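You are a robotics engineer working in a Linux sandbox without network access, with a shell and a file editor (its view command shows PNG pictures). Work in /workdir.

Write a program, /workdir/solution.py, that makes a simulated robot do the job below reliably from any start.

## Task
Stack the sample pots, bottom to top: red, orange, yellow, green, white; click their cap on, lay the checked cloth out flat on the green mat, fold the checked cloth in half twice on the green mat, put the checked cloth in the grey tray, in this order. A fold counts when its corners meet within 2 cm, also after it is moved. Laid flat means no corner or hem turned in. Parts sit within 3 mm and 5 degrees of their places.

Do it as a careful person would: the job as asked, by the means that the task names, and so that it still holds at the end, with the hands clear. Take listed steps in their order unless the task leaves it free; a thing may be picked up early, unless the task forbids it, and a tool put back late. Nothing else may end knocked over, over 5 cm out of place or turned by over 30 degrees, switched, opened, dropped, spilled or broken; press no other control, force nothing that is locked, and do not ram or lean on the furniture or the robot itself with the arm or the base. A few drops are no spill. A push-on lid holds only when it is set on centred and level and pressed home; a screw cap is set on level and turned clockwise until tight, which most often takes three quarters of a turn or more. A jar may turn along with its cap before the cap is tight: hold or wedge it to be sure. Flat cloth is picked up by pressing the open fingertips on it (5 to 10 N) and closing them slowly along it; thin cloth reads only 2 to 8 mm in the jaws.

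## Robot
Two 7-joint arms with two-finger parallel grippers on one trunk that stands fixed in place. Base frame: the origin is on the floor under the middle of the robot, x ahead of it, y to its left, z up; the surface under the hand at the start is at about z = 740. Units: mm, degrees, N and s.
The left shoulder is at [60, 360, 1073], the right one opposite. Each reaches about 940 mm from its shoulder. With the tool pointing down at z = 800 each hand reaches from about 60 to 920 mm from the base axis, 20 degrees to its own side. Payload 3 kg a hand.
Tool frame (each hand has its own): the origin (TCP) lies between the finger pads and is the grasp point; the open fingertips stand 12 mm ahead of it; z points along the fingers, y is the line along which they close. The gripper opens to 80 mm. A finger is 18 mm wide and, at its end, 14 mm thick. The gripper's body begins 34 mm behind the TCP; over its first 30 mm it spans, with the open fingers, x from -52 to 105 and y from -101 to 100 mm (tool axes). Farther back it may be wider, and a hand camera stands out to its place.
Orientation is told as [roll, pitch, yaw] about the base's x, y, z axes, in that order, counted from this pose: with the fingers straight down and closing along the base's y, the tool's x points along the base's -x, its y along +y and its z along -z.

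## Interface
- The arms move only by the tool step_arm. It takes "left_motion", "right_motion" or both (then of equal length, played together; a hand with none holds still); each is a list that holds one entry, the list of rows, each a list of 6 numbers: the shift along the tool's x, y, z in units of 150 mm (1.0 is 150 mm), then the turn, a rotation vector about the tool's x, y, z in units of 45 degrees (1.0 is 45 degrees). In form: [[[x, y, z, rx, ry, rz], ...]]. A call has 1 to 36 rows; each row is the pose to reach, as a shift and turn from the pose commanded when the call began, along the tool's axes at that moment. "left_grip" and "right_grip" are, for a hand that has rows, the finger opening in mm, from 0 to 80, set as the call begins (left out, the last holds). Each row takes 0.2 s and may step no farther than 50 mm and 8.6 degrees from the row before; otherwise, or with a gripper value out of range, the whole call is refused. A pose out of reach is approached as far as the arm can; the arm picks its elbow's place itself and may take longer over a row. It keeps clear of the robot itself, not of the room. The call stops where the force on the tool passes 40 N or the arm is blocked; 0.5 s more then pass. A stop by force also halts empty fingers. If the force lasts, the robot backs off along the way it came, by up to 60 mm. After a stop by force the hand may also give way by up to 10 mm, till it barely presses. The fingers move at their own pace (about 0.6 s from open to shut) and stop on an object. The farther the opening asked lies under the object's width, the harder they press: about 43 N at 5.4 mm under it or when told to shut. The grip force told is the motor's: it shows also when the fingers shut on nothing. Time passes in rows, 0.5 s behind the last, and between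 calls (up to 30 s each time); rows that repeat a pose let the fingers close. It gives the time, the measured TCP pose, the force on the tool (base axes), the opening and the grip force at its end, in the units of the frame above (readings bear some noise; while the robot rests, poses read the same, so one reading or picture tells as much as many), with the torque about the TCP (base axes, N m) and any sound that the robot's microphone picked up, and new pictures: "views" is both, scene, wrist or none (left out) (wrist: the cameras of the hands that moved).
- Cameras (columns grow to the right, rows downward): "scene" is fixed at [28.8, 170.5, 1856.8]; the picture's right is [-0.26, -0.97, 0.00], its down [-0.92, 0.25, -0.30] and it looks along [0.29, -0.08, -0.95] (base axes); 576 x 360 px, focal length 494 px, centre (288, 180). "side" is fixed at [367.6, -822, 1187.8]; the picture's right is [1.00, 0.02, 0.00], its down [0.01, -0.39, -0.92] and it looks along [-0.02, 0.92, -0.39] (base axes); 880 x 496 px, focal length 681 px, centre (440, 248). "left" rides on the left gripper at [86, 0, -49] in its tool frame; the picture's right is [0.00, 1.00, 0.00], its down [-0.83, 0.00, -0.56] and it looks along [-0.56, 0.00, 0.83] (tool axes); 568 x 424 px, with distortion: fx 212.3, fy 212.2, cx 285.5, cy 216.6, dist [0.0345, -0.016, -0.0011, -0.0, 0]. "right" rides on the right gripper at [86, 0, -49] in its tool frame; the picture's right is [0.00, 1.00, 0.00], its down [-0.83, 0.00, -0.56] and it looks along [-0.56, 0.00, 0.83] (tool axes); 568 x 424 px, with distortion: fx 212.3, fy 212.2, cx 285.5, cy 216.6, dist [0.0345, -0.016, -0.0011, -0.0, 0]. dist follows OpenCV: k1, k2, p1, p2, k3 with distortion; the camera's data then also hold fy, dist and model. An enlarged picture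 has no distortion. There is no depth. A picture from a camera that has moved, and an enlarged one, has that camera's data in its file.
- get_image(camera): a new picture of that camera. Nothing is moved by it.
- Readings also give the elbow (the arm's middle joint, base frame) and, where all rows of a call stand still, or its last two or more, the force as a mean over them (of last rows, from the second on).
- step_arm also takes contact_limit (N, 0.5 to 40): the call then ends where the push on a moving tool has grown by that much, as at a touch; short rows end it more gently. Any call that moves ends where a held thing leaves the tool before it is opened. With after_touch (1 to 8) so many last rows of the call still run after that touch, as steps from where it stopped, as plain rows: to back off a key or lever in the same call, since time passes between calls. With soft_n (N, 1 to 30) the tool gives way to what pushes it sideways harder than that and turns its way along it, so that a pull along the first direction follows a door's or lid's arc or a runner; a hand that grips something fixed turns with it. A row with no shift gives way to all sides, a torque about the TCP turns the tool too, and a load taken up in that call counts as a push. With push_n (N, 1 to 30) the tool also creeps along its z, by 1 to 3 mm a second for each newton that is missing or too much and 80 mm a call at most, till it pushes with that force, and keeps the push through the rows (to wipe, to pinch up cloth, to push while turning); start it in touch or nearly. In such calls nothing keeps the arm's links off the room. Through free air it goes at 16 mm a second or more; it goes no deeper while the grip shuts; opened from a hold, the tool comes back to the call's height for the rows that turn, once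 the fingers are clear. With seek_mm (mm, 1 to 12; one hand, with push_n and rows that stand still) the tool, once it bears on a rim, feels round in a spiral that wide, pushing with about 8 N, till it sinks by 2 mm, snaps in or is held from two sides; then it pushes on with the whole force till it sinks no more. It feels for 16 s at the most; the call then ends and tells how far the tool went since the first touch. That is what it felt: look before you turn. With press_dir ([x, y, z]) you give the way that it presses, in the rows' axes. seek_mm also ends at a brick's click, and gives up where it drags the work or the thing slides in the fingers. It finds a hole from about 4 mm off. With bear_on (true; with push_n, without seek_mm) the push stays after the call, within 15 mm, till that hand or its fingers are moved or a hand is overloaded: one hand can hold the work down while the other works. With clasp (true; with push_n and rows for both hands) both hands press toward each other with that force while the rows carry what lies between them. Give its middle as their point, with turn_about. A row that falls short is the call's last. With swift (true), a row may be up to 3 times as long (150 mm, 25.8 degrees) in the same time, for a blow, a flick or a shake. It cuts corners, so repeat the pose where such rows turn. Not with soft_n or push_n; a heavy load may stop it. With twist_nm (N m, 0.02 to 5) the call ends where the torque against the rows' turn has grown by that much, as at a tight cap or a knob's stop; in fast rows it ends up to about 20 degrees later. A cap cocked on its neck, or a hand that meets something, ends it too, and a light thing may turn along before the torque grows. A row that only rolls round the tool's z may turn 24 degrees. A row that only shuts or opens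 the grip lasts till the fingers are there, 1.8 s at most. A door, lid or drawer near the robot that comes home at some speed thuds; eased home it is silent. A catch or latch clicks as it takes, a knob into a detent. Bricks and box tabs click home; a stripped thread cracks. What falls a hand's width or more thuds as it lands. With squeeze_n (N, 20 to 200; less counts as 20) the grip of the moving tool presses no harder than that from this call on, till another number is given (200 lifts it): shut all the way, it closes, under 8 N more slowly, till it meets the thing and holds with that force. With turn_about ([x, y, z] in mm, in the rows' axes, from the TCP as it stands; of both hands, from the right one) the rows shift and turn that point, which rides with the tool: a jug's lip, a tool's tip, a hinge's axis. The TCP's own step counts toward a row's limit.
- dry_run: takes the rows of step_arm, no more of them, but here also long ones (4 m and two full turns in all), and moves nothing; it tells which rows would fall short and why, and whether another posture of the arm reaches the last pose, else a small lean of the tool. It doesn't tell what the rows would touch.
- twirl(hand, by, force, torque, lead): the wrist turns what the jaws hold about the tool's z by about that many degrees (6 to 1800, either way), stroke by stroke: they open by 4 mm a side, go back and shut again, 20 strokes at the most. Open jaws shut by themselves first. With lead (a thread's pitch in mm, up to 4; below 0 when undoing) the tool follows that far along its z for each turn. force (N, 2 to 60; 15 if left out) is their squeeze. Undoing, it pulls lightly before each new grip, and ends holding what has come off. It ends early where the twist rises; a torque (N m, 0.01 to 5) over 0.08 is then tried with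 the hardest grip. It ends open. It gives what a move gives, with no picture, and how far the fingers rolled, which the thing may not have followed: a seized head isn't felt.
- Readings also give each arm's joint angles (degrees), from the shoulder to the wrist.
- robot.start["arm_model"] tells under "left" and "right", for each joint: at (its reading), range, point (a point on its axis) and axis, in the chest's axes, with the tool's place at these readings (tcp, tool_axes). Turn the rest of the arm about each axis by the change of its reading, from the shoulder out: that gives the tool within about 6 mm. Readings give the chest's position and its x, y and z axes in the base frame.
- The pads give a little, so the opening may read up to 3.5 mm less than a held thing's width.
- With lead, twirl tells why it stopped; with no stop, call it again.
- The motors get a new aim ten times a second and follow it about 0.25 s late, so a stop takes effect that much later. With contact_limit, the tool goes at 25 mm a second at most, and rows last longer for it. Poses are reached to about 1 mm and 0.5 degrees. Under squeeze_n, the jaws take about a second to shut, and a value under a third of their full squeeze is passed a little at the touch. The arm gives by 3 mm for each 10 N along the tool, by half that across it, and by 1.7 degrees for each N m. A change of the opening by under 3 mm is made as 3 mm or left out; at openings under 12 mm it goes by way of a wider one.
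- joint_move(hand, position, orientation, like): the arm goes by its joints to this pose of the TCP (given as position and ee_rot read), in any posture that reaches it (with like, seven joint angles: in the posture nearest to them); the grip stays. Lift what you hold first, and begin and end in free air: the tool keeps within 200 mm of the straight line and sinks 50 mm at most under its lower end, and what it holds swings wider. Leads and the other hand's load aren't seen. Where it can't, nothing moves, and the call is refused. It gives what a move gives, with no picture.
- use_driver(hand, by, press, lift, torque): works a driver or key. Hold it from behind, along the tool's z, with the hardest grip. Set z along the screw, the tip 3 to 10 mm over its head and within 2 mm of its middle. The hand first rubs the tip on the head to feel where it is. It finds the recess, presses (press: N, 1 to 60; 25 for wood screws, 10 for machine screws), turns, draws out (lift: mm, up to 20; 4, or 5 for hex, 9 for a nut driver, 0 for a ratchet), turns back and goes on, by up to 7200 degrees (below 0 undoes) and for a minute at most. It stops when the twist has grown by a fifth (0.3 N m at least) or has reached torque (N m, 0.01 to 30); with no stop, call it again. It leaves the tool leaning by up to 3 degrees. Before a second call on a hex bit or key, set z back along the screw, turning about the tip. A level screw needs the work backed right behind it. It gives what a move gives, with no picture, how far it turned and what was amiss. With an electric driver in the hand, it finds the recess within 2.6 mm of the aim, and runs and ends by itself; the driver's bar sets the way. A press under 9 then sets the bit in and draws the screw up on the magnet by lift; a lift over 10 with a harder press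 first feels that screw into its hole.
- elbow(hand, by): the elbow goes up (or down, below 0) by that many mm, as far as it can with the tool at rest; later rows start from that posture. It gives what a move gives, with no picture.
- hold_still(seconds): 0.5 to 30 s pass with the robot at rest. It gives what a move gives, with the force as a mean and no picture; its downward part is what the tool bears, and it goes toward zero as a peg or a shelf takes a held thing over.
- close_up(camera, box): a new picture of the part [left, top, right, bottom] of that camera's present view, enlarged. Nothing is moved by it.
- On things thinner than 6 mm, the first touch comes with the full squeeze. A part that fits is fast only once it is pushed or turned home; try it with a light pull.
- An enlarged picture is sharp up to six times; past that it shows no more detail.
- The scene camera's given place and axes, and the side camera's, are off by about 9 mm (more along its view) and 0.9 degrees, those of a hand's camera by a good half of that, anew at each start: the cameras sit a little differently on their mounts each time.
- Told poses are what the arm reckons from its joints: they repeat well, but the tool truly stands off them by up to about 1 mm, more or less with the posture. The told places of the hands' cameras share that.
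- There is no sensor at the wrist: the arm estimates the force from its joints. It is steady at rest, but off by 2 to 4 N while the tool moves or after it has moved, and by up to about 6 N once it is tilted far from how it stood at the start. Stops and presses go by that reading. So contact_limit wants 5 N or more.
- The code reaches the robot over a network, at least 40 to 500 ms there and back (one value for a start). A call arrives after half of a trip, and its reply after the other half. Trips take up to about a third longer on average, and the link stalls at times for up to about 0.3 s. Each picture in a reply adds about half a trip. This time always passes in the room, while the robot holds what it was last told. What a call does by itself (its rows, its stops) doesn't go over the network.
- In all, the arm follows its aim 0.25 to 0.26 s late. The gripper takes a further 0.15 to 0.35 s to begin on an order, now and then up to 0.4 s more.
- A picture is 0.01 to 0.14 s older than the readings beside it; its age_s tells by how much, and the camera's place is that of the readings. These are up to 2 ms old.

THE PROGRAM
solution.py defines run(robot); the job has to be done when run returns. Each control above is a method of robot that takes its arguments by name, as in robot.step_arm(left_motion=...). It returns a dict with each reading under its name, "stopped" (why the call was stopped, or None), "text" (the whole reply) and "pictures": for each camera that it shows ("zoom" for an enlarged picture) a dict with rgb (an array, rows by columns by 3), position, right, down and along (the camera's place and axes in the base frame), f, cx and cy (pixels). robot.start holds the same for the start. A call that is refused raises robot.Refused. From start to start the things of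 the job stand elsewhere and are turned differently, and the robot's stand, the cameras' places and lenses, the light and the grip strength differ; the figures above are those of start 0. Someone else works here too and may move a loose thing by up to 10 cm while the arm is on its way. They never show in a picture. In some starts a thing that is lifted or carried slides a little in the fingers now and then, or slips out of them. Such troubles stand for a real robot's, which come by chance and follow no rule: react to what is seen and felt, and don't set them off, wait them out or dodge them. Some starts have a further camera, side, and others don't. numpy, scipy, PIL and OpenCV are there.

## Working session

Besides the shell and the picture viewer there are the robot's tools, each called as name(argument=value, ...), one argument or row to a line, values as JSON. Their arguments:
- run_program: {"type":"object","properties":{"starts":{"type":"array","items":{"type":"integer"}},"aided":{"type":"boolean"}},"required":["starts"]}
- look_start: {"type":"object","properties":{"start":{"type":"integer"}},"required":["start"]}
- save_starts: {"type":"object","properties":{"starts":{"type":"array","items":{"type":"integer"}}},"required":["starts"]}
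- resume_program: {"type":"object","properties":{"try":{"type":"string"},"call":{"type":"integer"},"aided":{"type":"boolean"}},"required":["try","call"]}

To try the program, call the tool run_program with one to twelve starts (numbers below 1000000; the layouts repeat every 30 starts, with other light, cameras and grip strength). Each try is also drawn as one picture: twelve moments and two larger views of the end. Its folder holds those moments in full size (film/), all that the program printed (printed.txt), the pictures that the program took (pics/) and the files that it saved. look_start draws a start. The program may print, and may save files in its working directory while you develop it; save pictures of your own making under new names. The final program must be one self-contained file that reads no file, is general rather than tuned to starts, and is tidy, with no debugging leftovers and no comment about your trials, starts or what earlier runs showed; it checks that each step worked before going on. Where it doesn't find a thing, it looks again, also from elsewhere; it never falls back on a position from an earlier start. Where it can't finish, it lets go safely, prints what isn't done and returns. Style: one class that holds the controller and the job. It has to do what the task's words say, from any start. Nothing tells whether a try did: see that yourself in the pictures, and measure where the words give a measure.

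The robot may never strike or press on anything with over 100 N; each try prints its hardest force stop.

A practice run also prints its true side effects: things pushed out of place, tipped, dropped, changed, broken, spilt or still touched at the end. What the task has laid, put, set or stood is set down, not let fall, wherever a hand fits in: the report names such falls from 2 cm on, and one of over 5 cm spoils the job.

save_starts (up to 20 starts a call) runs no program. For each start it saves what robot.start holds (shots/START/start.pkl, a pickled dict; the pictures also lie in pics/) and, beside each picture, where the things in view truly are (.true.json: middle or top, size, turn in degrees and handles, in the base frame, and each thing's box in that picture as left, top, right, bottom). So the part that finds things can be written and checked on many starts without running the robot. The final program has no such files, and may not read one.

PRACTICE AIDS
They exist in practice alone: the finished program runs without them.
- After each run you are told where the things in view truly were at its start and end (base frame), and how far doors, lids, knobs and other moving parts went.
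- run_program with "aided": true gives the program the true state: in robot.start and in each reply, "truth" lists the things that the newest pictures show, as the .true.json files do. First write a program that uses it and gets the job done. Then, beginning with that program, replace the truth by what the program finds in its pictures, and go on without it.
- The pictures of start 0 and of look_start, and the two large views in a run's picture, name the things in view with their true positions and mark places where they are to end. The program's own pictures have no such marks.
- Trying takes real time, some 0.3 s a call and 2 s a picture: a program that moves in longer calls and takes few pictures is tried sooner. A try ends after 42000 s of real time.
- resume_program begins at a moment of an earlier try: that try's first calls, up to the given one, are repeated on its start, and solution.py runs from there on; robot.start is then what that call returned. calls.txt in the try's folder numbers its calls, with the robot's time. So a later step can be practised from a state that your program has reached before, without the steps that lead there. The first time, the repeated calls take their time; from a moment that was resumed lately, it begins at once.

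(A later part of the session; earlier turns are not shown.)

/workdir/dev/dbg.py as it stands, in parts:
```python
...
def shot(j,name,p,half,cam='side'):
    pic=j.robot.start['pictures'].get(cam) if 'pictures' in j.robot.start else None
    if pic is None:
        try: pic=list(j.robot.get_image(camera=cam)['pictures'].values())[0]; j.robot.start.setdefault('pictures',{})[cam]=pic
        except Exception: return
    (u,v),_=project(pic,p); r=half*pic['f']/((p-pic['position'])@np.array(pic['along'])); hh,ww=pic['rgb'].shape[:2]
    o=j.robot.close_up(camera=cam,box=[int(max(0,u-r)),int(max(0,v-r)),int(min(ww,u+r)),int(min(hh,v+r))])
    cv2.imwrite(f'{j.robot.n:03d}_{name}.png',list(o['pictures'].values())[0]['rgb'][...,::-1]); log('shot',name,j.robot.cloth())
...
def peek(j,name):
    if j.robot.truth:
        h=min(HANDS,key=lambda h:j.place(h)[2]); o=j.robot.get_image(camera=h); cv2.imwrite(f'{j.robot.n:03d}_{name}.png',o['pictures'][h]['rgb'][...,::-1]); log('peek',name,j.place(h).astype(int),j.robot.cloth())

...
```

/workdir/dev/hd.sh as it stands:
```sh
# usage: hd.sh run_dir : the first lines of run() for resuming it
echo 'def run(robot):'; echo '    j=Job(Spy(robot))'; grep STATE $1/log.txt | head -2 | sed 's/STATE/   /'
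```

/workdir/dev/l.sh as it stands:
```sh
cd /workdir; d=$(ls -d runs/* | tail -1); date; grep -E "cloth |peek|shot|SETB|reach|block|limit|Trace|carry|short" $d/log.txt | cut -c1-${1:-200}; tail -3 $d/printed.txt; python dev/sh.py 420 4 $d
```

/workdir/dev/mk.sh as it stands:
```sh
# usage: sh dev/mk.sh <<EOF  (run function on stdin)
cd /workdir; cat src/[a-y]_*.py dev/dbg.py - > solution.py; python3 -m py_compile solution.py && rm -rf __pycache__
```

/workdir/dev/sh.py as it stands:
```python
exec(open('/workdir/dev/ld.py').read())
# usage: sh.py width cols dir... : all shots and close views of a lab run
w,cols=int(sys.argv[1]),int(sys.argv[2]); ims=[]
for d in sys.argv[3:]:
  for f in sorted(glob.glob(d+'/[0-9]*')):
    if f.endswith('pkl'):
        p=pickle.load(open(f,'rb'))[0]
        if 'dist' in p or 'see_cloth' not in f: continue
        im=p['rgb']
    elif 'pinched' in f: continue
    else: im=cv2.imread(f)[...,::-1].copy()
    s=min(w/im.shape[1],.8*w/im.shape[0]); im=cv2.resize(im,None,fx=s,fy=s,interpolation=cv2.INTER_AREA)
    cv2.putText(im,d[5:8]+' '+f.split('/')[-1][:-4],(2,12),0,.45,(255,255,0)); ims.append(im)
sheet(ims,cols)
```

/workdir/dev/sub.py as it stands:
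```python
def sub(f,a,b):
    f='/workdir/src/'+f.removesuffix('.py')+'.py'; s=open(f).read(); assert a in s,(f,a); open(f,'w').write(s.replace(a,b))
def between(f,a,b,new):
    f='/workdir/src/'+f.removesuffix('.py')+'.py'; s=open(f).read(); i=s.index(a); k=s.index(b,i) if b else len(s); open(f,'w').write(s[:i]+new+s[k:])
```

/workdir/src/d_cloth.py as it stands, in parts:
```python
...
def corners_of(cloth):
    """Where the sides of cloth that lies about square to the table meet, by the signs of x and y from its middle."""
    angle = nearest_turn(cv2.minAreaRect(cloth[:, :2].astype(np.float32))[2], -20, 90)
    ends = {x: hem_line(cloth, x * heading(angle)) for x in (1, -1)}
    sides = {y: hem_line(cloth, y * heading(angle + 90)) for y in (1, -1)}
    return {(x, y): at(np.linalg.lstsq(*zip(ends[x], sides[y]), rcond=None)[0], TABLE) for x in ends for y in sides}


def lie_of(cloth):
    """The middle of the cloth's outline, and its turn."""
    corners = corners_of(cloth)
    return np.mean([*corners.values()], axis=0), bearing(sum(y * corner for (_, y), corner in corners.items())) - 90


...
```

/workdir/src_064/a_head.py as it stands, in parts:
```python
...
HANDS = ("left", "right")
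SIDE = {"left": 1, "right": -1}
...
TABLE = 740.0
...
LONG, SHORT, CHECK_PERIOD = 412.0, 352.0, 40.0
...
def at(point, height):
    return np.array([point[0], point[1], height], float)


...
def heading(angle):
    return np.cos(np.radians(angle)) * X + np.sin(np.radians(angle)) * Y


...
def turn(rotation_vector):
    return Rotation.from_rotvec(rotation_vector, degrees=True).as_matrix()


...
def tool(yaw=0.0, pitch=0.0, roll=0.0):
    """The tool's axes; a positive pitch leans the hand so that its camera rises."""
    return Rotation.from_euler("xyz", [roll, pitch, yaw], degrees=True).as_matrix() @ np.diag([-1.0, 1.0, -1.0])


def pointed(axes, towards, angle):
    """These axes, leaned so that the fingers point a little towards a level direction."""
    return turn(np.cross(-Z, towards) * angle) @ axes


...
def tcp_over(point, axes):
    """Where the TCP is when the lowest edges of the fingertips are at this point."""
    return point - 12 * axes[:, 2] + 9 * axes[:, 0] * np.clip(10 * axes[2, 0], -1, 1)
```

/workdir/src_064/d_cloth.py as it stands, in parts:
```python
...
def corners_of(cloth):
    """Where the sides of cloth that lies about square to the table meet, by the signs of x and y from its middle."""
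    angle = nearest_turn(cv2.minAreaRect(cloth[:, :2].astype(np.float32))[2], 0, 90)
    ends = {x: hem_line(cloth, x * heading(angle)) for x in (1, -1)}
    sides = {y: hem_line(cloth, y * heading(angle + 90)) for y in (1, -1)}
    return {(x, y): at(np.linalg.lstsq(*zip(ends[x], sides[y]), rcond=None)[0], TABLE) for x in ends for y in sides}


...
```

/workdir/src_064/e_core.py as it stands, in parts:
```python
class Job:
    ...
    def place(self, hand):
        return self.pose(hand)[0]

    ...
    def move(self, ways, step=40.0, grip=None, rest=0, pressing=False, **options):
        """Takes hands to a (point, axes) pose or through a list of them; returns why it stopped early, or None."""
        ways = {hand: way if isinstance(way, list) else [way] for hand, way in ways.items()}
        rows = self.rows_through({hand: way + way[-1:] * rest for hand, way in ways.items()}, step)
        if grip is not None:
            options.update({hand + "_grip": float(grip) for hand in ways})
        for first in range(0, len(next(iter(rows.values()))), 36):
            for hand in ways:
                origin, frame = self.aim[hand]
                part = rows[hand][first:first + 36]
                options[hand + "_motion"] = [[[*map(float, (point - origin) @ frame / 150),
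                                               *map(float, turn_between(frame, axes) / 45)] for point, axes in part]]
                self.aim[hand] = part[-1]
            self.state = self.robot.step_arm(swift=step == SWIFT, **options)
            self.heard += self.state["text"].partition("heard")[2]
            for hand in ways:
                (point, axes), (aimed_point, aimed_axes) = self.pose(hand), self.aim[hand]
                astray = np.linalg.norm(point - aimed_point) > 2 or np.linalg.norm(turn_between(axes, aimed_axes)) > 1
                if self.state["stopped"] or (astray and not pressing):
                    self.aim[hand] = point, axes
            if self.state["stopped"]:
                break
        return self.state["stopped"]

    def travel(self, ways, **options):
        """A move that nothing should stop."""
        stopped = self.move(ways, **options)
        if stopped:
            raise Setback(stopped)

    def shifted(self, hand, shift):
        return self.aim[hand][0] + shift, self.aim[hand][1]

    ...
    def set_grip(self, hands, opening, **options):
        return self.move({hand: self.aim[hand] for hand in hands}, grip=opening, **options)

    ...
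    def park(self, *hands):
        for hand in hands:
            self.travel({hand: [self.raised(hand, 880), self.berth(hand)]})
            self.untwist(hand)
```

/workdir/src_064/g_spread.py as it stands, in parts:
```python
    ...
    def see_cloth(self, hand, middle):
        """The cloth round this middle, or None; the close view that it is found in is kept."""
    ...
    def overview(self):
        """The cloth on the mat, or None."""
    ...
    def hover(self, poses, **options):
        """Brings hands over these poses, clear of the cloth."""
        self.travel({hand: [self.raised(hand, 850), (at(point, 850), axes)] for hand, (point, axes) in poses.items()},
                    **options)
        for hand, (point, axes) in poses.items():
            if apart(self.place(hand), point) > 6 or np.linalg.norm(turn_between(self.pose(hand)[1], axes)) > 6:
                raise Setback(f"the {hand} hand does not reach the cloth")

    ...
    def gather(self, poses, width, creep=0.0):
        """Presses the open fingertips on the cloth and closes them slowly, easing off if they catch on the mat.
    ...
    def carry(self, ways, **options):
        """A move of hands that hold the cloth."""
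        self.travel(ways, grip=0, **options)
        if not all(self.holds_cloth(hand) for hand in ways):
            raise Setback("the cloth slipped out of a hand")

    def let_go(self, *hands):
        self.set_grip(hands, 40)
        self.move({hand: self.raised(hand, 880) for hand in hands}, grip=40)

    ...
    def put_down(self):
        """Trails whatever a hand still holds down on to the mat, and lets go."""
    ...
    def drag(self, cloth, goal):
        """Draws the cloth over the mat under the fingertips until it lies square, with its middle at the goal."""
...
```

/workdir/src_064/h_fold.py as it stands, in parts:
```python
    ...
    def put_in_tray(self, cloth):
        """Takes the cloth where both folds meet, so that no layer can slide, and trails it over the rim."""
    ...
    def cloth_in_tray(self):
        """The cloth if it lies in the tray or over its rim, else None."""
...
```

View /workdir/runs/068_start136/film.png

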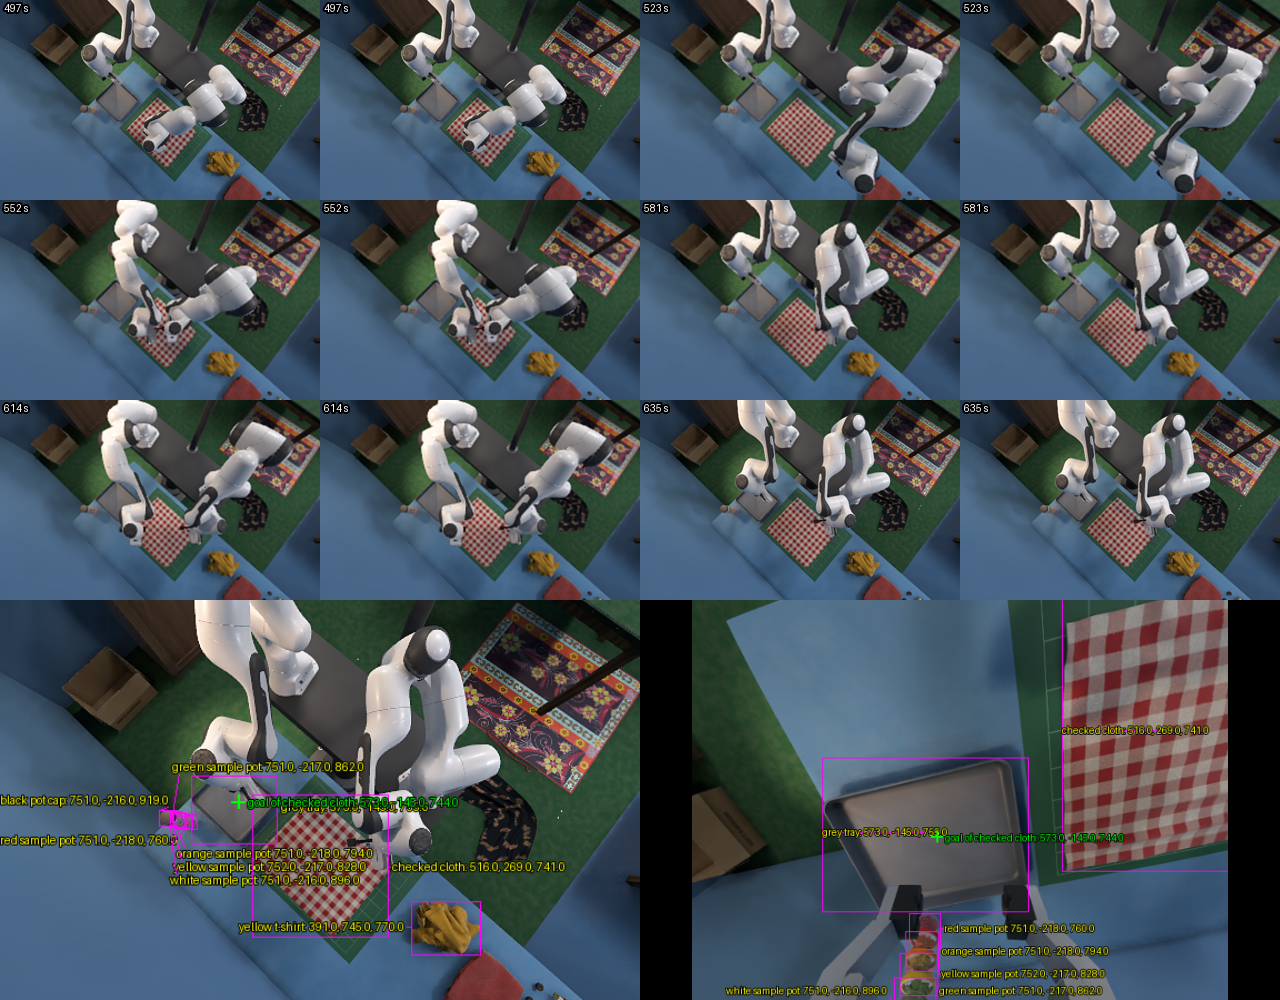

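```bash
cd /workdir && python - <<'EOF'
exec(open('dev/sub.py').read())
sub('d_cloth','np.float32))[2], -20, 90)','np.float32))[2], 0, 90)')
sub('e_core','''            if self.state["stopped"]:
                break''','''            if self.state["stopped"] or "out of reach" in self.state["text"]:
                break''')
EOF
cat > dev/lab_e.py <<'EOF'
def efold(self, cloth, first, goal, turned, W=40, inset=16, bias=0, extra=25, low=10, look=True, lean=-8, back=30):
    j=self
    middle, angle = lie_of(cloth)
    if first:
        way, half, width = heading(angle - 90), LONG / 2, SHORT
        axes = {hand: tool(angle) for hand in HANDS}
    else:
        way, half, width = heading(angle), SHORT / 2, LONG / 2 + 4
        axes = {hand: tool(angle - 90 * SIDE[hand], lean) for hand in HANDS}
    left = np.cross(Z, way)
    poses = {hand: (tcp_over(middle + SIDE[hand] * (width / 2 - inset) * left + bias * way, axes[hand]), axes[hand]) for hand in HANDS}
    self.travel({h: (at(p + 100 * SIDE[h] * Y, 880), a) for h, (p, a) in poses.items()})
    self.hover(poses, grip=W, squeeze_n=200)
    self.gather({h: (*p, way) for h, p in poses.items()}, W)
    peek(j, 'pinched')
    hang, spin = half - W / 2, turn((turned - angle) * Z)
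    def st(*stations):
        return {hand: [(goal + spin @ (point - middle + (half / 2 - W / 2 - b) * way) + height * Z, spin @ pointed(ax, -way, l)) for b, height, l in stations] for hand, (point, ax) in poses.items()}
    self.carry({hand: (point + (hang - 40) * Z, pointed(ax, -way, back)) for hand, (point, ax) in poses.items()}, step=20)
    self.carry(st((hang + extra + 25, hang + 22, back)), step=20, rest=3)
    if look: shot(j, 'hang', np.mean([j.place(h) for h in poses], 0) - 90 * Z, 250)
    self.carry(st((hang + extra - 35, hang - 15, back), (extra, 22, 5), (0, low, 0)), step=15)
    if look: shot(j, 'low', goal, 200)
    self.set_grip(poses, 15)
    self.move({hand: [self.shifted(hand, a * spin @ way + r * Z) for a, r in ((10, 0), (16, 4), (30, 4), (30, 20))] for hand in poses}, step=5, grip=15)
    self.let_go(*poses)
    self.travel({h: self.shifted(h, 100 * SIDE[h] * Y) for h in HANDS})
    self.park("right")
EOF
(cat dev/lab_e.py; sh dev/hd.sh runs/064_start136; cat <<'EOF'
    efold(j,j.overview(),True,at((498,272),TABLE),20)
    efold(j,j.overview(),False,at((450,240),TABLE),10,W=50)
    j.drag(j.overview(),at((403,127),TABLE))
    j.overview()
EOF
) | sh dev/mk.sh
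```

```text
(no output)
```

resume_program(
  try="064_start136",
  call=287,
  aided=true,
)

```text
start 136: the program ran to its end; ended at 618 s after 69 calls; force stops 0; side effects: none; picture: runs/069_start136/film.png
truly, at the start (base frame, mm): red sample pot middle [397.0, -31.0, 760.0], turned -163.0 degrees; orange sample pot middle [289.0, -220.0, 760.0], turned -153.0 degrees; yellow sample pot middle [384.0, -216.0, 760.0], turned -90.0 degrees; green sample pot middle [391.0, -137.0, 760.0], turned -91.0 degrees; white sample pot middle [282.0, -48.0, 760.0], turned 66.0 degrees; black pot cap middle [309.0, -134.0, 748.0], turned 173.0 degrees; checked cloth middle [507.0, 256.0, 763.0], its own corners [[469.0, 211.0, 741.0], [535.0, 159.0, 741.0], [453.0, 227.0, 758.0], [421.0, 381.0, 741.0]], 19% lying open; green mat top [498.0, 295.0, 740.0], turned -90.0 degrees; grey tray top [573.0, -145.0, 744.0], turned -90.0 degrees; grey tray middle [573.0, -145.0, 755.0], turned -90.0 degrees; yellow t-shirt middle [391.0, 745.0, 770.0], its own corners (two of the hem, then the upper outer ends) [[314.0, 766.0, 742.0], [380.0, 716.0, 744.0], [379.0, 659.0, 741.0], [336.0, 834.0, 741.0]], the middle of its top edge [490.0, 720.0, 749.0], 17% lying open
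truly, at the end (base frame, mm): red sample pot middle [751.0, -218.0, 760.0], turned 145.0 degrees; orange sample pot middle [751.0, -218.0, 794.0], turned 157.0 degrees; yellow sample pot middle [752.0, -217.0, 828.0], turned -171.0 degrees; green sample pot middle [751.0, -217.0, 862.0], turned -141.0 degrees; white sample pot middle [751.0, -216.0, 896.0], turned 16.0 degrees; black pot cap middle [751.0, -216.0, 919.0], turned 123.0 degrees; checked cloth middle [394.0, 121.0, 747.0], its own corners [[308.0, 196.0, 741.0], [387.0, 141.0, 741.0], [332.0, 230.0, 741.0], [330.0, 240.0, 750.0]], 28% lying open; green mat top [498.0, 295.0, 740.0], turned -90.0 degrees; grey tray top [573.0, -145.0, 744.0], turned -90.0 degrees; grey tray middle [573.0, -145.0, 755.0], turned -90.0 degrees
```

```bash
sh /workdir/dev/l.sh 260
```

```text
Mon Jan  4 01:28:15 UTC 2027
cloth 1.011 [420 409 355 352] 0.998 [6, 5, 3] [[339, 67, 746], [691, 60, 741], [691, 467, 749], [344, 469, 749]] 0.98 top750 d[347, 352, 402, 407, 532, 536]
peek pinched [355 269 753] [[335, 83, 743], [690, 77, 741], [693, 449, 749], [344, 453, 749]] 0.91 top764 d[349, 355, 370, 372, 511, 512]
#17 527.0 carry<efold l[675.2 269.5 898.5] [30.  -0.1 -0.2] F-0.8 o2.3 g28 j3=-22 r[355.5 268.5 897.8] [29.8 -0.1 -0.1] F-2.4 o2.3 g28 j3=37 
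#18 530.6 carry<efold l[596.6 470.4 960.2] [30.2  0.2 20. ] F-0.2 o2.3 g28 j3=-32 r[295.2 361.  959.4] [30.1 -0.2 19.9] F-0.3 o2.3 g28 j3=49 
shot hang [[283, 350, 756], [611, 477, 755], [605, 497, 768], [278, 382, 764]] 0.12 top962 d[24, 33, 346, 346, 351, 354]
#21 535.9 carry<efold l[676.5 249.  761.7] [ 0.3 -0.2 20. ] F-1.2 o2.3 g28 j3=-7 r[376.1 138.5 761.4] [ 0.2 -0.1 20.1] F-1.4 o2.3 g28 j3=28 
shot low [[294, 311, 741], [628, 434, 741], [628, 430, 750], [300, 311, 750]] 0.5 top763 d[9, 10, 348, 350, 354, 355]
cloth 0.52 [213 213 358 356] 0.989 [7, 7, 3] [[294, 311, 741], [628, 434, 741], [628, 430, 750], [300, 311, 750]] 0.51 top752 d[9, 10, 348, 350, 354, 355]
peek pinched [524 203 754] [[307, 311, 741], [618, 429, 741], [608, 426, 749], [319, 317, 751]] 0.47 top760 d[13, 16, 308, 319, 322, 332]
#48 580.4 carry<efold l[466.  356.2 865. ] [-30.1  -6.8 -65.3] F-2.1 o2.3 g17 j3=-19 r[523.6 201.2 858.6] [ 28.2  -7.1 106.8] F1.1 o4.4 g17 j3=36 right hand out of reach, : row 6 (row 6: the arm is stretched; short by 6.0 mm and 2.0 degrees)
#49 584.0 carry<efold l[299.5 296.8 925.8] [-30.2  -7.  -75.8] F-2.3 o2.3 g17 j3=-15 r[327.4 135.7 926.1] [30.3 -6.8 96.1] F0.2 o4.4 g18 j3=49 
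shot hang [[262, 268, 743], [391, 234, 741], [313, 308, 752], [269, 307, 762]] 0.12 top929 d[43, 45, 65, 108, 133, 143]
#51 588.5 carry<efold l[497.4 331.8 763. ] [  0.   -8.1 -79.7] F-1.5 o2.3 g17 j3=-4 r[524.9 171.1 763.2] [  0.4  -8.1 100. ] F2.0 o4.6 g18 j3=25 
shot low [[330, 275, 742], [417, 236, 741], [345, 311, 741], [342, 322, 749]] 0.27 top769 d[13, 39, 49, 95, 103, 114]
cloth 0.294 [205 261 201 191] 0.93 [27, 24, 9] [[330, 276, 741], [417, 236, 741], [345, 311, 741], [341, 322, 749]] 0.29 top768 d[14, 38, 47, 95, 103, 115]
cloth 0.299 [209 261 217 180] 0.924 [43, 18, 13] [[308, 196, 741], [387, 141, 741], [332, 230, 741], [330, 240, 750]] 0.28 top768 d[13, 41, 50, 96, 104, 114]
```

View /workdir/pics/m.png

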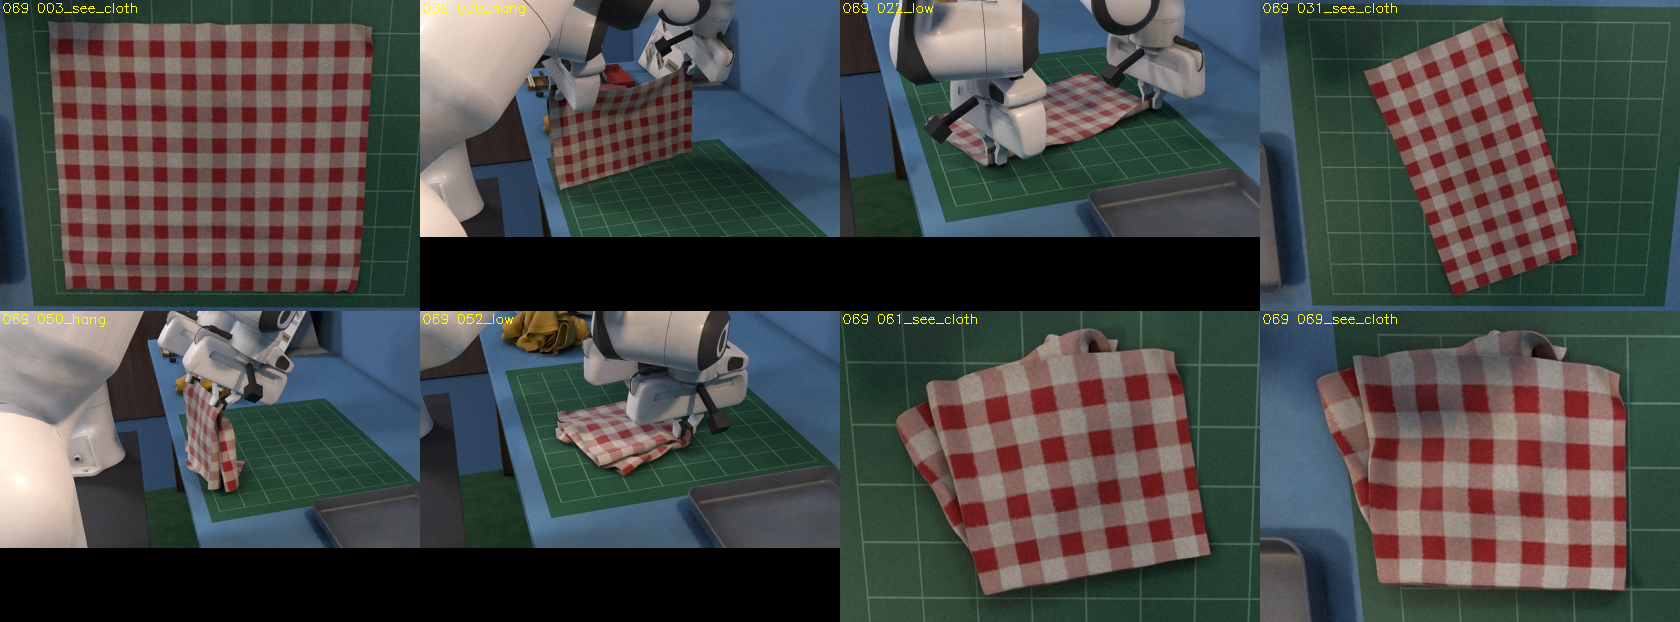

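```bash
cd /workdir && grep -n "overview" runs/069_start136/log.txt | cut -c1-80; (cat dev/lab_e.py; sh dev/hd.sh runs/064_start136; cat <<'EOF'
    self=j; cloth=j.overview(); middle,angle=lie_of(cloth); way=heading(angle); left=np.cross(Z,way); W=70
    ax=tool(angle+90,-8); p=tcp_over(middle-85*left,ax)
    j.hover({'right':(p,ax)},grip=W,squeeze_n=200); j.gather({'right':(p,ax,way)},W)
    for h,b in ((0,0),(30,0),(30,40),(70,40)):
        j.carry({'right':(p+h*Z-b*left,ax)},step=8); j.see_cloth('left',j.mat); shot(j,'r',middle,200)
EOF
) | sh dev/mk.sh
```

```text
1:#1 500.6 overview<run l[ 556.5  293.1 1130.5] [-0.2 24.1  0. ] F-2.3 o69.9 g0 
27:#29 548.5 overview<run l[ 556.3  293.1 1129.8] [ 0.1 24.   0.1] F-0.5 o40.5 g
56:#59 602.8 overview<run l[ 555.8  293.5 1129.7] [ 0.2 23.8  0.3] F-1.3 o40.5 g
64:#67 617.3 overview<run l[ 555.4  294.2 1128.6] [-0.4 24.1 -0.1] F-2.5 o70.4 g
```

resume_program(
  try="069_start136",
  call=316,
  aided=true,
)

```text
start 136: the program ran to its end; ended at 589 s after 37 calls; force stops 0; side effects: checked cloth is still touched; picture: runs/070_start136/film.png
truly, at the start (base frame, mm): red sample pot middle [397.0, -31.0, 760.0], turned -163.0 degrees; orange sample pot middle [289.0, -220.0, 760.0], turned -153.0 degrees; yellow sample pot middle [384.0, -216.0, 760.0], turned -90.0 degrees; green sample pot middle [391.0, -137.0, 760.0], turned -91.0 degrees; white sample pot middle [282.0, -48.0, 760.0], turned 66.0 degrees; black pot cap middle [309.0, -134.0, 748.0], turned 173.0 degrees; checked cloth middle [507.0, 256.0, 763.0], its own corners [[469.0, 211.0, 741.0], [535.0, 159.0, 741.0], [453.0, 227.0, 758.0], [421.0, 381.0, 741.0]], 19% lying open; green mat top [498.0, 295.0,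 740.0], turned -90.0 degrees; grey tray top [573.0, -145.0, 744.0], turned -90.0 degrees; grey tray middle [573.0, -145.0, 755.0], turned -90.0 degrees; yellow t-shirt middle [391.0, 745.0, 770.0], its own corners (two of the hem, then the upper outer ends) [[314.0, 766.0, 742.0], [380.0, 716.0, 744.0], [379.0, 659.0, 741.0], [336.0, 834.0, 741.0]], the middle of its top edge [490.0, 720.0, 749.0], 17% lying open
truly, at the end (base frame, mm): red sample pot middle [751.0, -218.0, 760.0], turned 145.0 degrees; orange sample pot middle [751.0, -218.0, 794.0], turned 157.0 degrees; yellow sample pot middle [752.0, -217.0, 828.0], turned -171.0 degrees; green sample pot middle [751.0, -217.0, 862.0], turned -141.0 degrees; white sample pot middle [751.0, -216.0, 896.0], turned 16.0 degrees; black pot cap middle [751.0, -216.0, 919.0], turned 123.0 degrees; checked cloth middle [513.0, 233.0, 762.0], its own corners [[353.0, 267.0, 741.0], [605.0, 365.0, 741.0], [605.0, 360.0, 751.0], [360.0, 267.0, 750.0]], 36% lying open; grey tray top [573.0, -145.0, 744.0], turned -90.0 degrees; grey tray middle [573.0, -145.0, 755.0], turned -90.0 degrees
```

```bash
sh /workdir/dev/l.sh 200
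```

```text
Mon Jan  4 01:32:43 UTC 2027
cloth 0.521 [213 213 358 356] 0.989 [8, 7, 3] [[294, 311, 741], [628, 434, 741], [628, 430, 750], [300, 311, 750]] 0.51 top752 d[9, 10, 348, 350, 354, 355]
#21 581.7 carry<run r[521.7 206.8 755. ] [ -0.1  -8.  110.6] F2.9 o5.3 g17 j3=35 
cloth 0.448 [257 231 365 282] 0.822 [44, 43, 41] [[305, 291, 741], [634, 409, 741], [634, 405, 750], [311, 291, 750]] 0.46 top770 d[9, 10, 342, 343, 348, 349]
shot r [[305, 291, 741], [634, 409, 741], [634, 405, 750], [311, 291, 750]] 0.46 top770 d[9, 10, 342, 343, 348, 349]
#26 583.8 carry<run r[523.2 205.8 781.2] [  0.1  -8.  110.6] F-1.5 o5.1 g16 j3=36 
cloth 0.438 [261 227 359 275] 0.82 [40, 38, 36] [[311, 288, 741], [632, 406, 741], [632, 401, 751], [317, 288, 750]] 0.44 top796 d[10, 11, 334, 336, 340, 342]
shot r [[311, 288, 741], [632, 406, 741], [632, 401, 751], [317, 288, 750]] 0.44 top796 d[10, 11, 334, 336, 340, 342]
#30 585.9 carry<run r[536.1 169.2 783.1] [  0.1  -8.1 110.6] F0.8 o5.1 g16 j3=36 
cloth 0.437 [254 220 295 285] 0.918 [25, 22, 17] [[339, 281, 741], [612, 385, 741], [612, 380, 751], [345, 280, 750]] 0.41 top798 d[10, 11, 285, 287, 290, 292]
shot r [[339, 281, 741], [612, 385, 741], [612, 380, 751], [345, 280, 750]] 0.41 top798 d[10, 11, 285, 287, 290, 292]
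#34 588.1 carry<run r[535.7 168.7 822.6] [  0.1  -8.  110.6] F-0.2 o5.1 g16 j3=38 
cloth 0.389 [261 216 273 255] 0.892 [43, 29, 18] [[353, 267, 741], [605, 365, 741], [605, 360, 751], [360, 267, 750]] 0.36 top837 d[11, 11, 262, 264, 268, 270]
shot r [[353, 267, 741], [605, 365, 741], [605, 360, 751], [360, 267, 750]] 0.36 top837 d[11, 11, 262, 264, 268, 270]
```

View /workdir/pics/m.png

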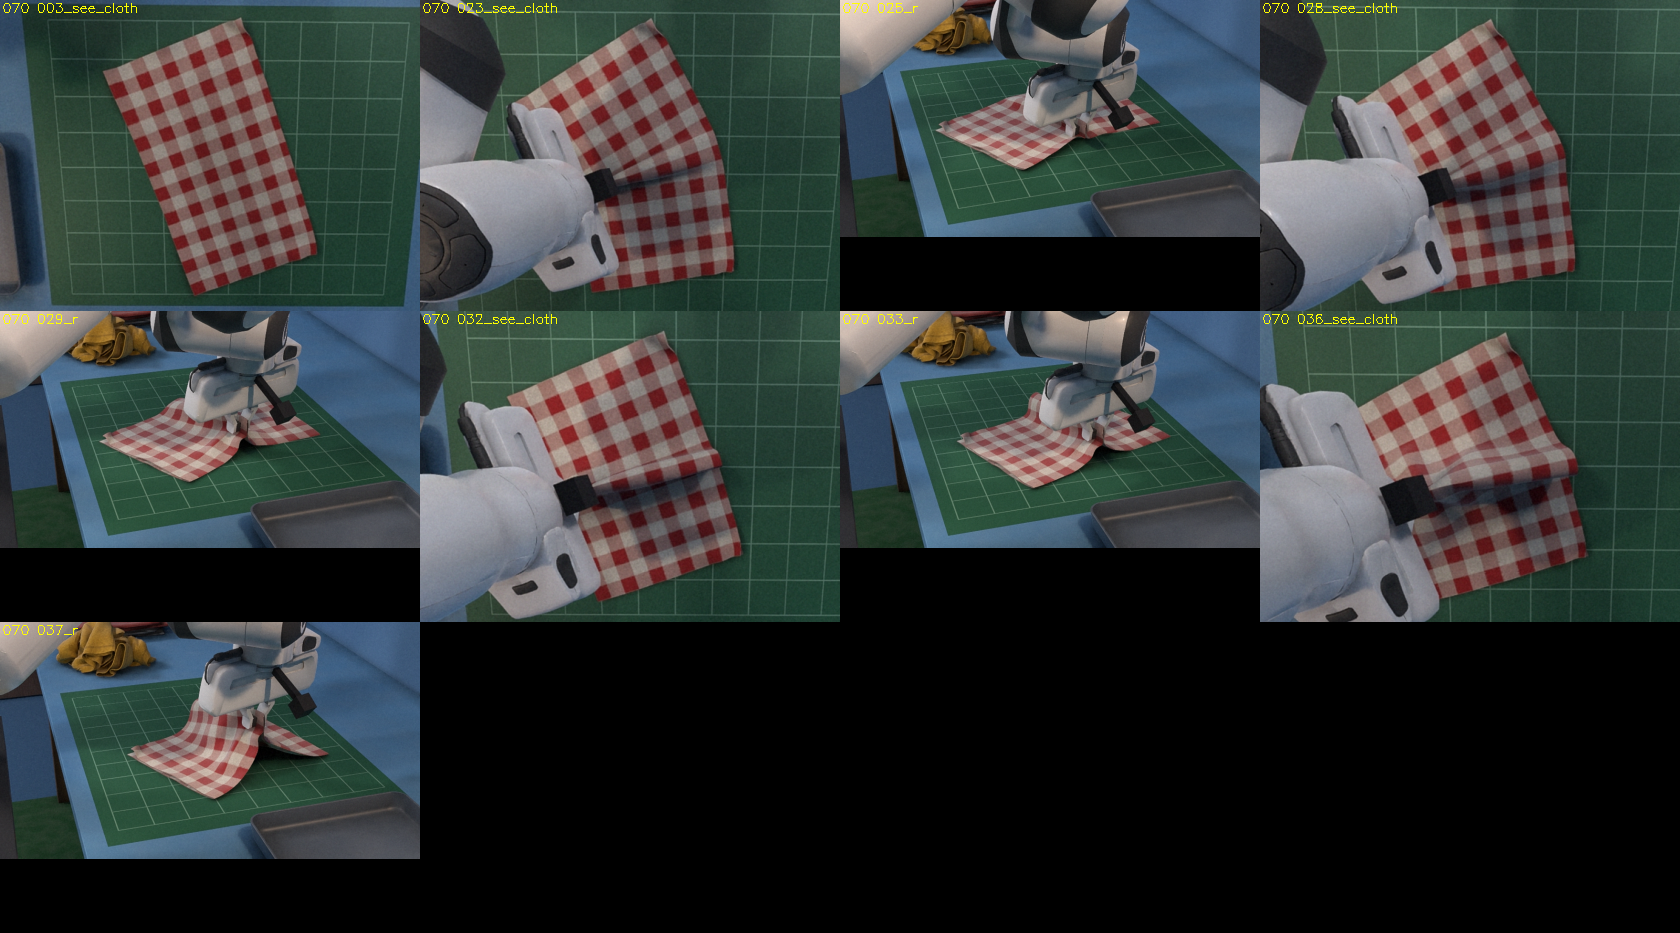

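```bash
cd /workdir && python - <<'EOF'
s=open('dev/lab_e.py').read()
a=s.index("    self.travel({h: (at(p + 100"); b=s.index("    peek(j, 'pinched')")
s=s[:a]+'''    if first:
        self.travel({h: (at(p + 100 * SIDE[h] * Y, 880), a) for h, (p, a) in poses.items()})
        self.hover(poses, grip=W, squeeze_n=200)
        self.gather({h: (*p, way) for h, p in poses.items()}, W)
    else:
        self.hover({'right': poses['right']}, grip=W, squeeze_n=200)
        self.gather({'right': (*poses['right'], way)}, W)
        poses = {h: (p - 45 * left, a) for h, (p, a) in poses.items()}
        middle = middle - 45 * left
        p, a = poses['right']
        self.carry({'right': [self.shifted('right', 28 * Z), (p + 30 * Z, a), (p + 10 * Z, a)]}, step=8)
        j.see_cloth('left', j.mat)
        p, a = poses['left']
        self.travel({'left': [(at(p + 60 * left, 900), a), (p + 60 * Z, a)]}, grip=70)
        self.travel({'left': (p + 9 * Z, a)}, step=15)
        self.set_grip(['left'], 0, squeeze_n=20, rest=4)
'''+s[b:]
s=s.replace("pointed(ax, -way, back)) for hand","pointed(ax, -way, back * first)) for hand")
open('dev/lab_e.py','w').write(s)
EOF
(cat dev/lab_e.py; sh dev/hd.sh runs/064_start136; cat <<'EOF'
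    efold(j,j.overview(),False,at((450,200),TABLE),10,W=60,inset=18)
    j.drag(j.overview(),at((403,127),TABLE))
    j.folds=2; j.put_in_tray(j.overview()); j.put_down(); j.park('left'); j.cloth_in_tray()
EOF
) | sh dev/mk.sh
```

```text
(no output)
```

resume_program(
  try="069_start136",
  call=316,
  aided=true,
)

```text
start 136: the program ran to its end; ended at 688 s after 81 calls; force stops 0; side effects: none; picture: runs/071_start136/film.png
truly, at the start (base frame, mm): red sample pot middle [397.0, -31.0, 760.0], turned -163.0 degrees; orange sample pot middle [289.0, -220.0, 760.0], turned -153.0 degrees; yellow sample pot middle [384.0, -216.0, 760.0], turned -90.0 degrees; green sample pot middle [391.0, -137.0, 760.0], turned -91.0 degrees; white sample pot middle [282.0, -48.0, 760.0], turned 66.0 degrees; black pot cap middle [309.0, -134.0, 748.0], turned 173.0 degrees; checked cloth middle [507.0, 256.0, 763.0], its own corners [[469.0, 211.0, 741.0], [535.0, 159.0, 741.0], [453.0, 227.0, 758.0], [421.0, 381.0, 741.0]], 19% lying open; green mat top [498.0, 295.0, 740.0], turned -90.0 degrees; grey tray top [573.0, -145.0, 744.0], turned -90.0 degrees; grey tray middle [573.0, -145.0, 755.0], turned -90.0 degrees; yellow t-shirt middle [391.0, 745.0, 770.0], its own corners (two of the hem, then the upper outer ends) [[314.0, 766.0, 742.0], [380.0, 716.0, 744.0], [379.0, 659.0, 741.0], [336.0, 834.0, 741.0]], the middle of its top edge [490.0, 720.0, 749.0], 17% lying open
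truly, at the end (base frame, mm): red sample pot middle [751.0, -218.0, 760.0], turned 145.0 degrees; orange sample pot middle [751.0, -218.0, 794.0], turned 157.0 degrees; yellow sample pot middle [752.0, -217.0, 828.0], turned -171.0 degrees; green sample pot middle [751.0, -217.0, 862.0], turned -141.0 degrees; white sample pot middle [751.0, -216.0, 896.0], turned 16.0 degrees; black pot cap middle [751.0, -216.0, 919.0], turned 123.0 degrees; checked cloth middle [594.0, -168.0, 749.0], its own corners [[497.0, -82.0, 748.0], [505.0, -69.0, 747.0], [513.0, -66.0, 745.0], [509.0, -87.0, 760.0]], 25% lying open; green mat top [498.0, 295.0, 740.0], turned -90.0 degrees; grey tray top [573.0, -145.0, 744.0], turned -90.0 degrees; grey tray middle [573.0, -145.0, 755.0], turned -90.0 degrees; yellow t-shirt middle [391.0, 745.0, 770.0], its own corners (two of the hem, then the upper outer ends) [[314.0, 766.0, 742.0], [380.0, 716.0, 744.0], [379.0, 659.0, 741.0], [336.0, 834.0, 741.0]], the middle of its top edge [490.0, 720.0, 749.0], 17% lying open
```

```bash
sh /workdir/dev/l.sh 200
```

```text
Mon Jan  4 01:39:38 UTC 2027
cloth 0.52 [213 213 358 355] 0.989 [8, 7, 3] [[294, 311, 741], [628, 434, 741], [628, 430, 750], [300, 311, 750]] 0.51 top752 d[9, 10, 348, 350, 354, 355]
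#19 579.8 carry<efold r[538.3 161.8 763.4] [ -0.1  -8.1 110.4] F-1.2 o4.8 g18 j3=35 
cloth 0.416 [239 234 300 289] 0.862 [41, 37, 36] [[335, 273, 741], [614, 380, 741], [614, 374, 751], [342, 273, 750]] 0.42 top776 d[11, 11, 290, 292, 296, 298]
peek pinched [538 161 762] [[343, 287, 741], [598, 386, 741], [599, 381, 750], [351, 288, 750]] 0.41 top782 d[10, 12, 264, 265, 272, 273]
#26 590.5 carry<efold l[482.4 311.8 859.2] [ -0.2  -7.8 -69.5] F-2.5 o5.1 g16 j3=-14 r[538.2 162.1 859.1] [  0.   -8.1 110.3] F-0.2 o4.8 g18 j3=39 
#27 594.0 carry<efold l[300.1 254.3 921.9] [-30.3  -6.8 -75.9] F-0.6 o5.1 g16 j3=-15 r[325.6  98.2 920.7] [29.9 -6.9 95.6] F0.9 o4.6 g16 j3=60 
shot hang [[284, 277, 765], [296, 286, 774], [310, 281, 775], [267, 274, 778]] 0.06 top939 d[14, 17, 21, 28, 31, 43]
#30 598.5 carry<efold l[493.2 288.7 765. ] [ -0.2  -8.  -80. ] F3.0 o5.8 g18 j3=-5 r[520.9 132.2 763.1] [  0.2  -7.9 100.3] F2.5 o4.8 g17 j3=31 
shot low [[351, 293, 741], [360, 301, 741], [372, 299, 741], [358, 291, 754]] 0.23 top784 d[12, 12, 14, 16, 20, 21]
cloth 0.266 [209 215 182 181] 0.994 [9, 2, 1] [[371, 294, 741], [380, 302, 741], [392, 301, 741], [380, 292, 754]] 0.26 top759 d[12, 12, 15, 16, 19, 22]
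cloth 0.265 [210 215 181 180] 0.996 [8, 2, 2] [[314, 227, 741], [324, 234, 741], [336, 231, 741], [322, 224, 754]] 0.26 top759 d[12, 12, 15, 16, 20, 22]
#69 662.4 carry<put_in_tray r[467.3 -42.1 835.9] [ 0.  -0.1 41.9] F-1.8 o4.6 g28 j3=39 
cloth 0.221 [200 201 180 182] 0.883 [35, 34, 20] [[350, 85, 741], [360, 92, 741], [372, 90, 741], [358, 82, 754]] 0.2 top856 d[12, 12, 15, 16, 20, 22]
#73 672.4 carry<put_in_tray r[ 620. -200.  764.] [ 0.   0.  41.9] F0.1 o4.6 g28 j3=28 
cloth 0.325 [252 249 222 185] 0.922 [26, 22, 16] [[497, -82, 748], [505, -69, 747], [513, -66, 745], [509, -87, 760]] 0.25 top775 d[8, 15, 17, 22, 22, 26]
```

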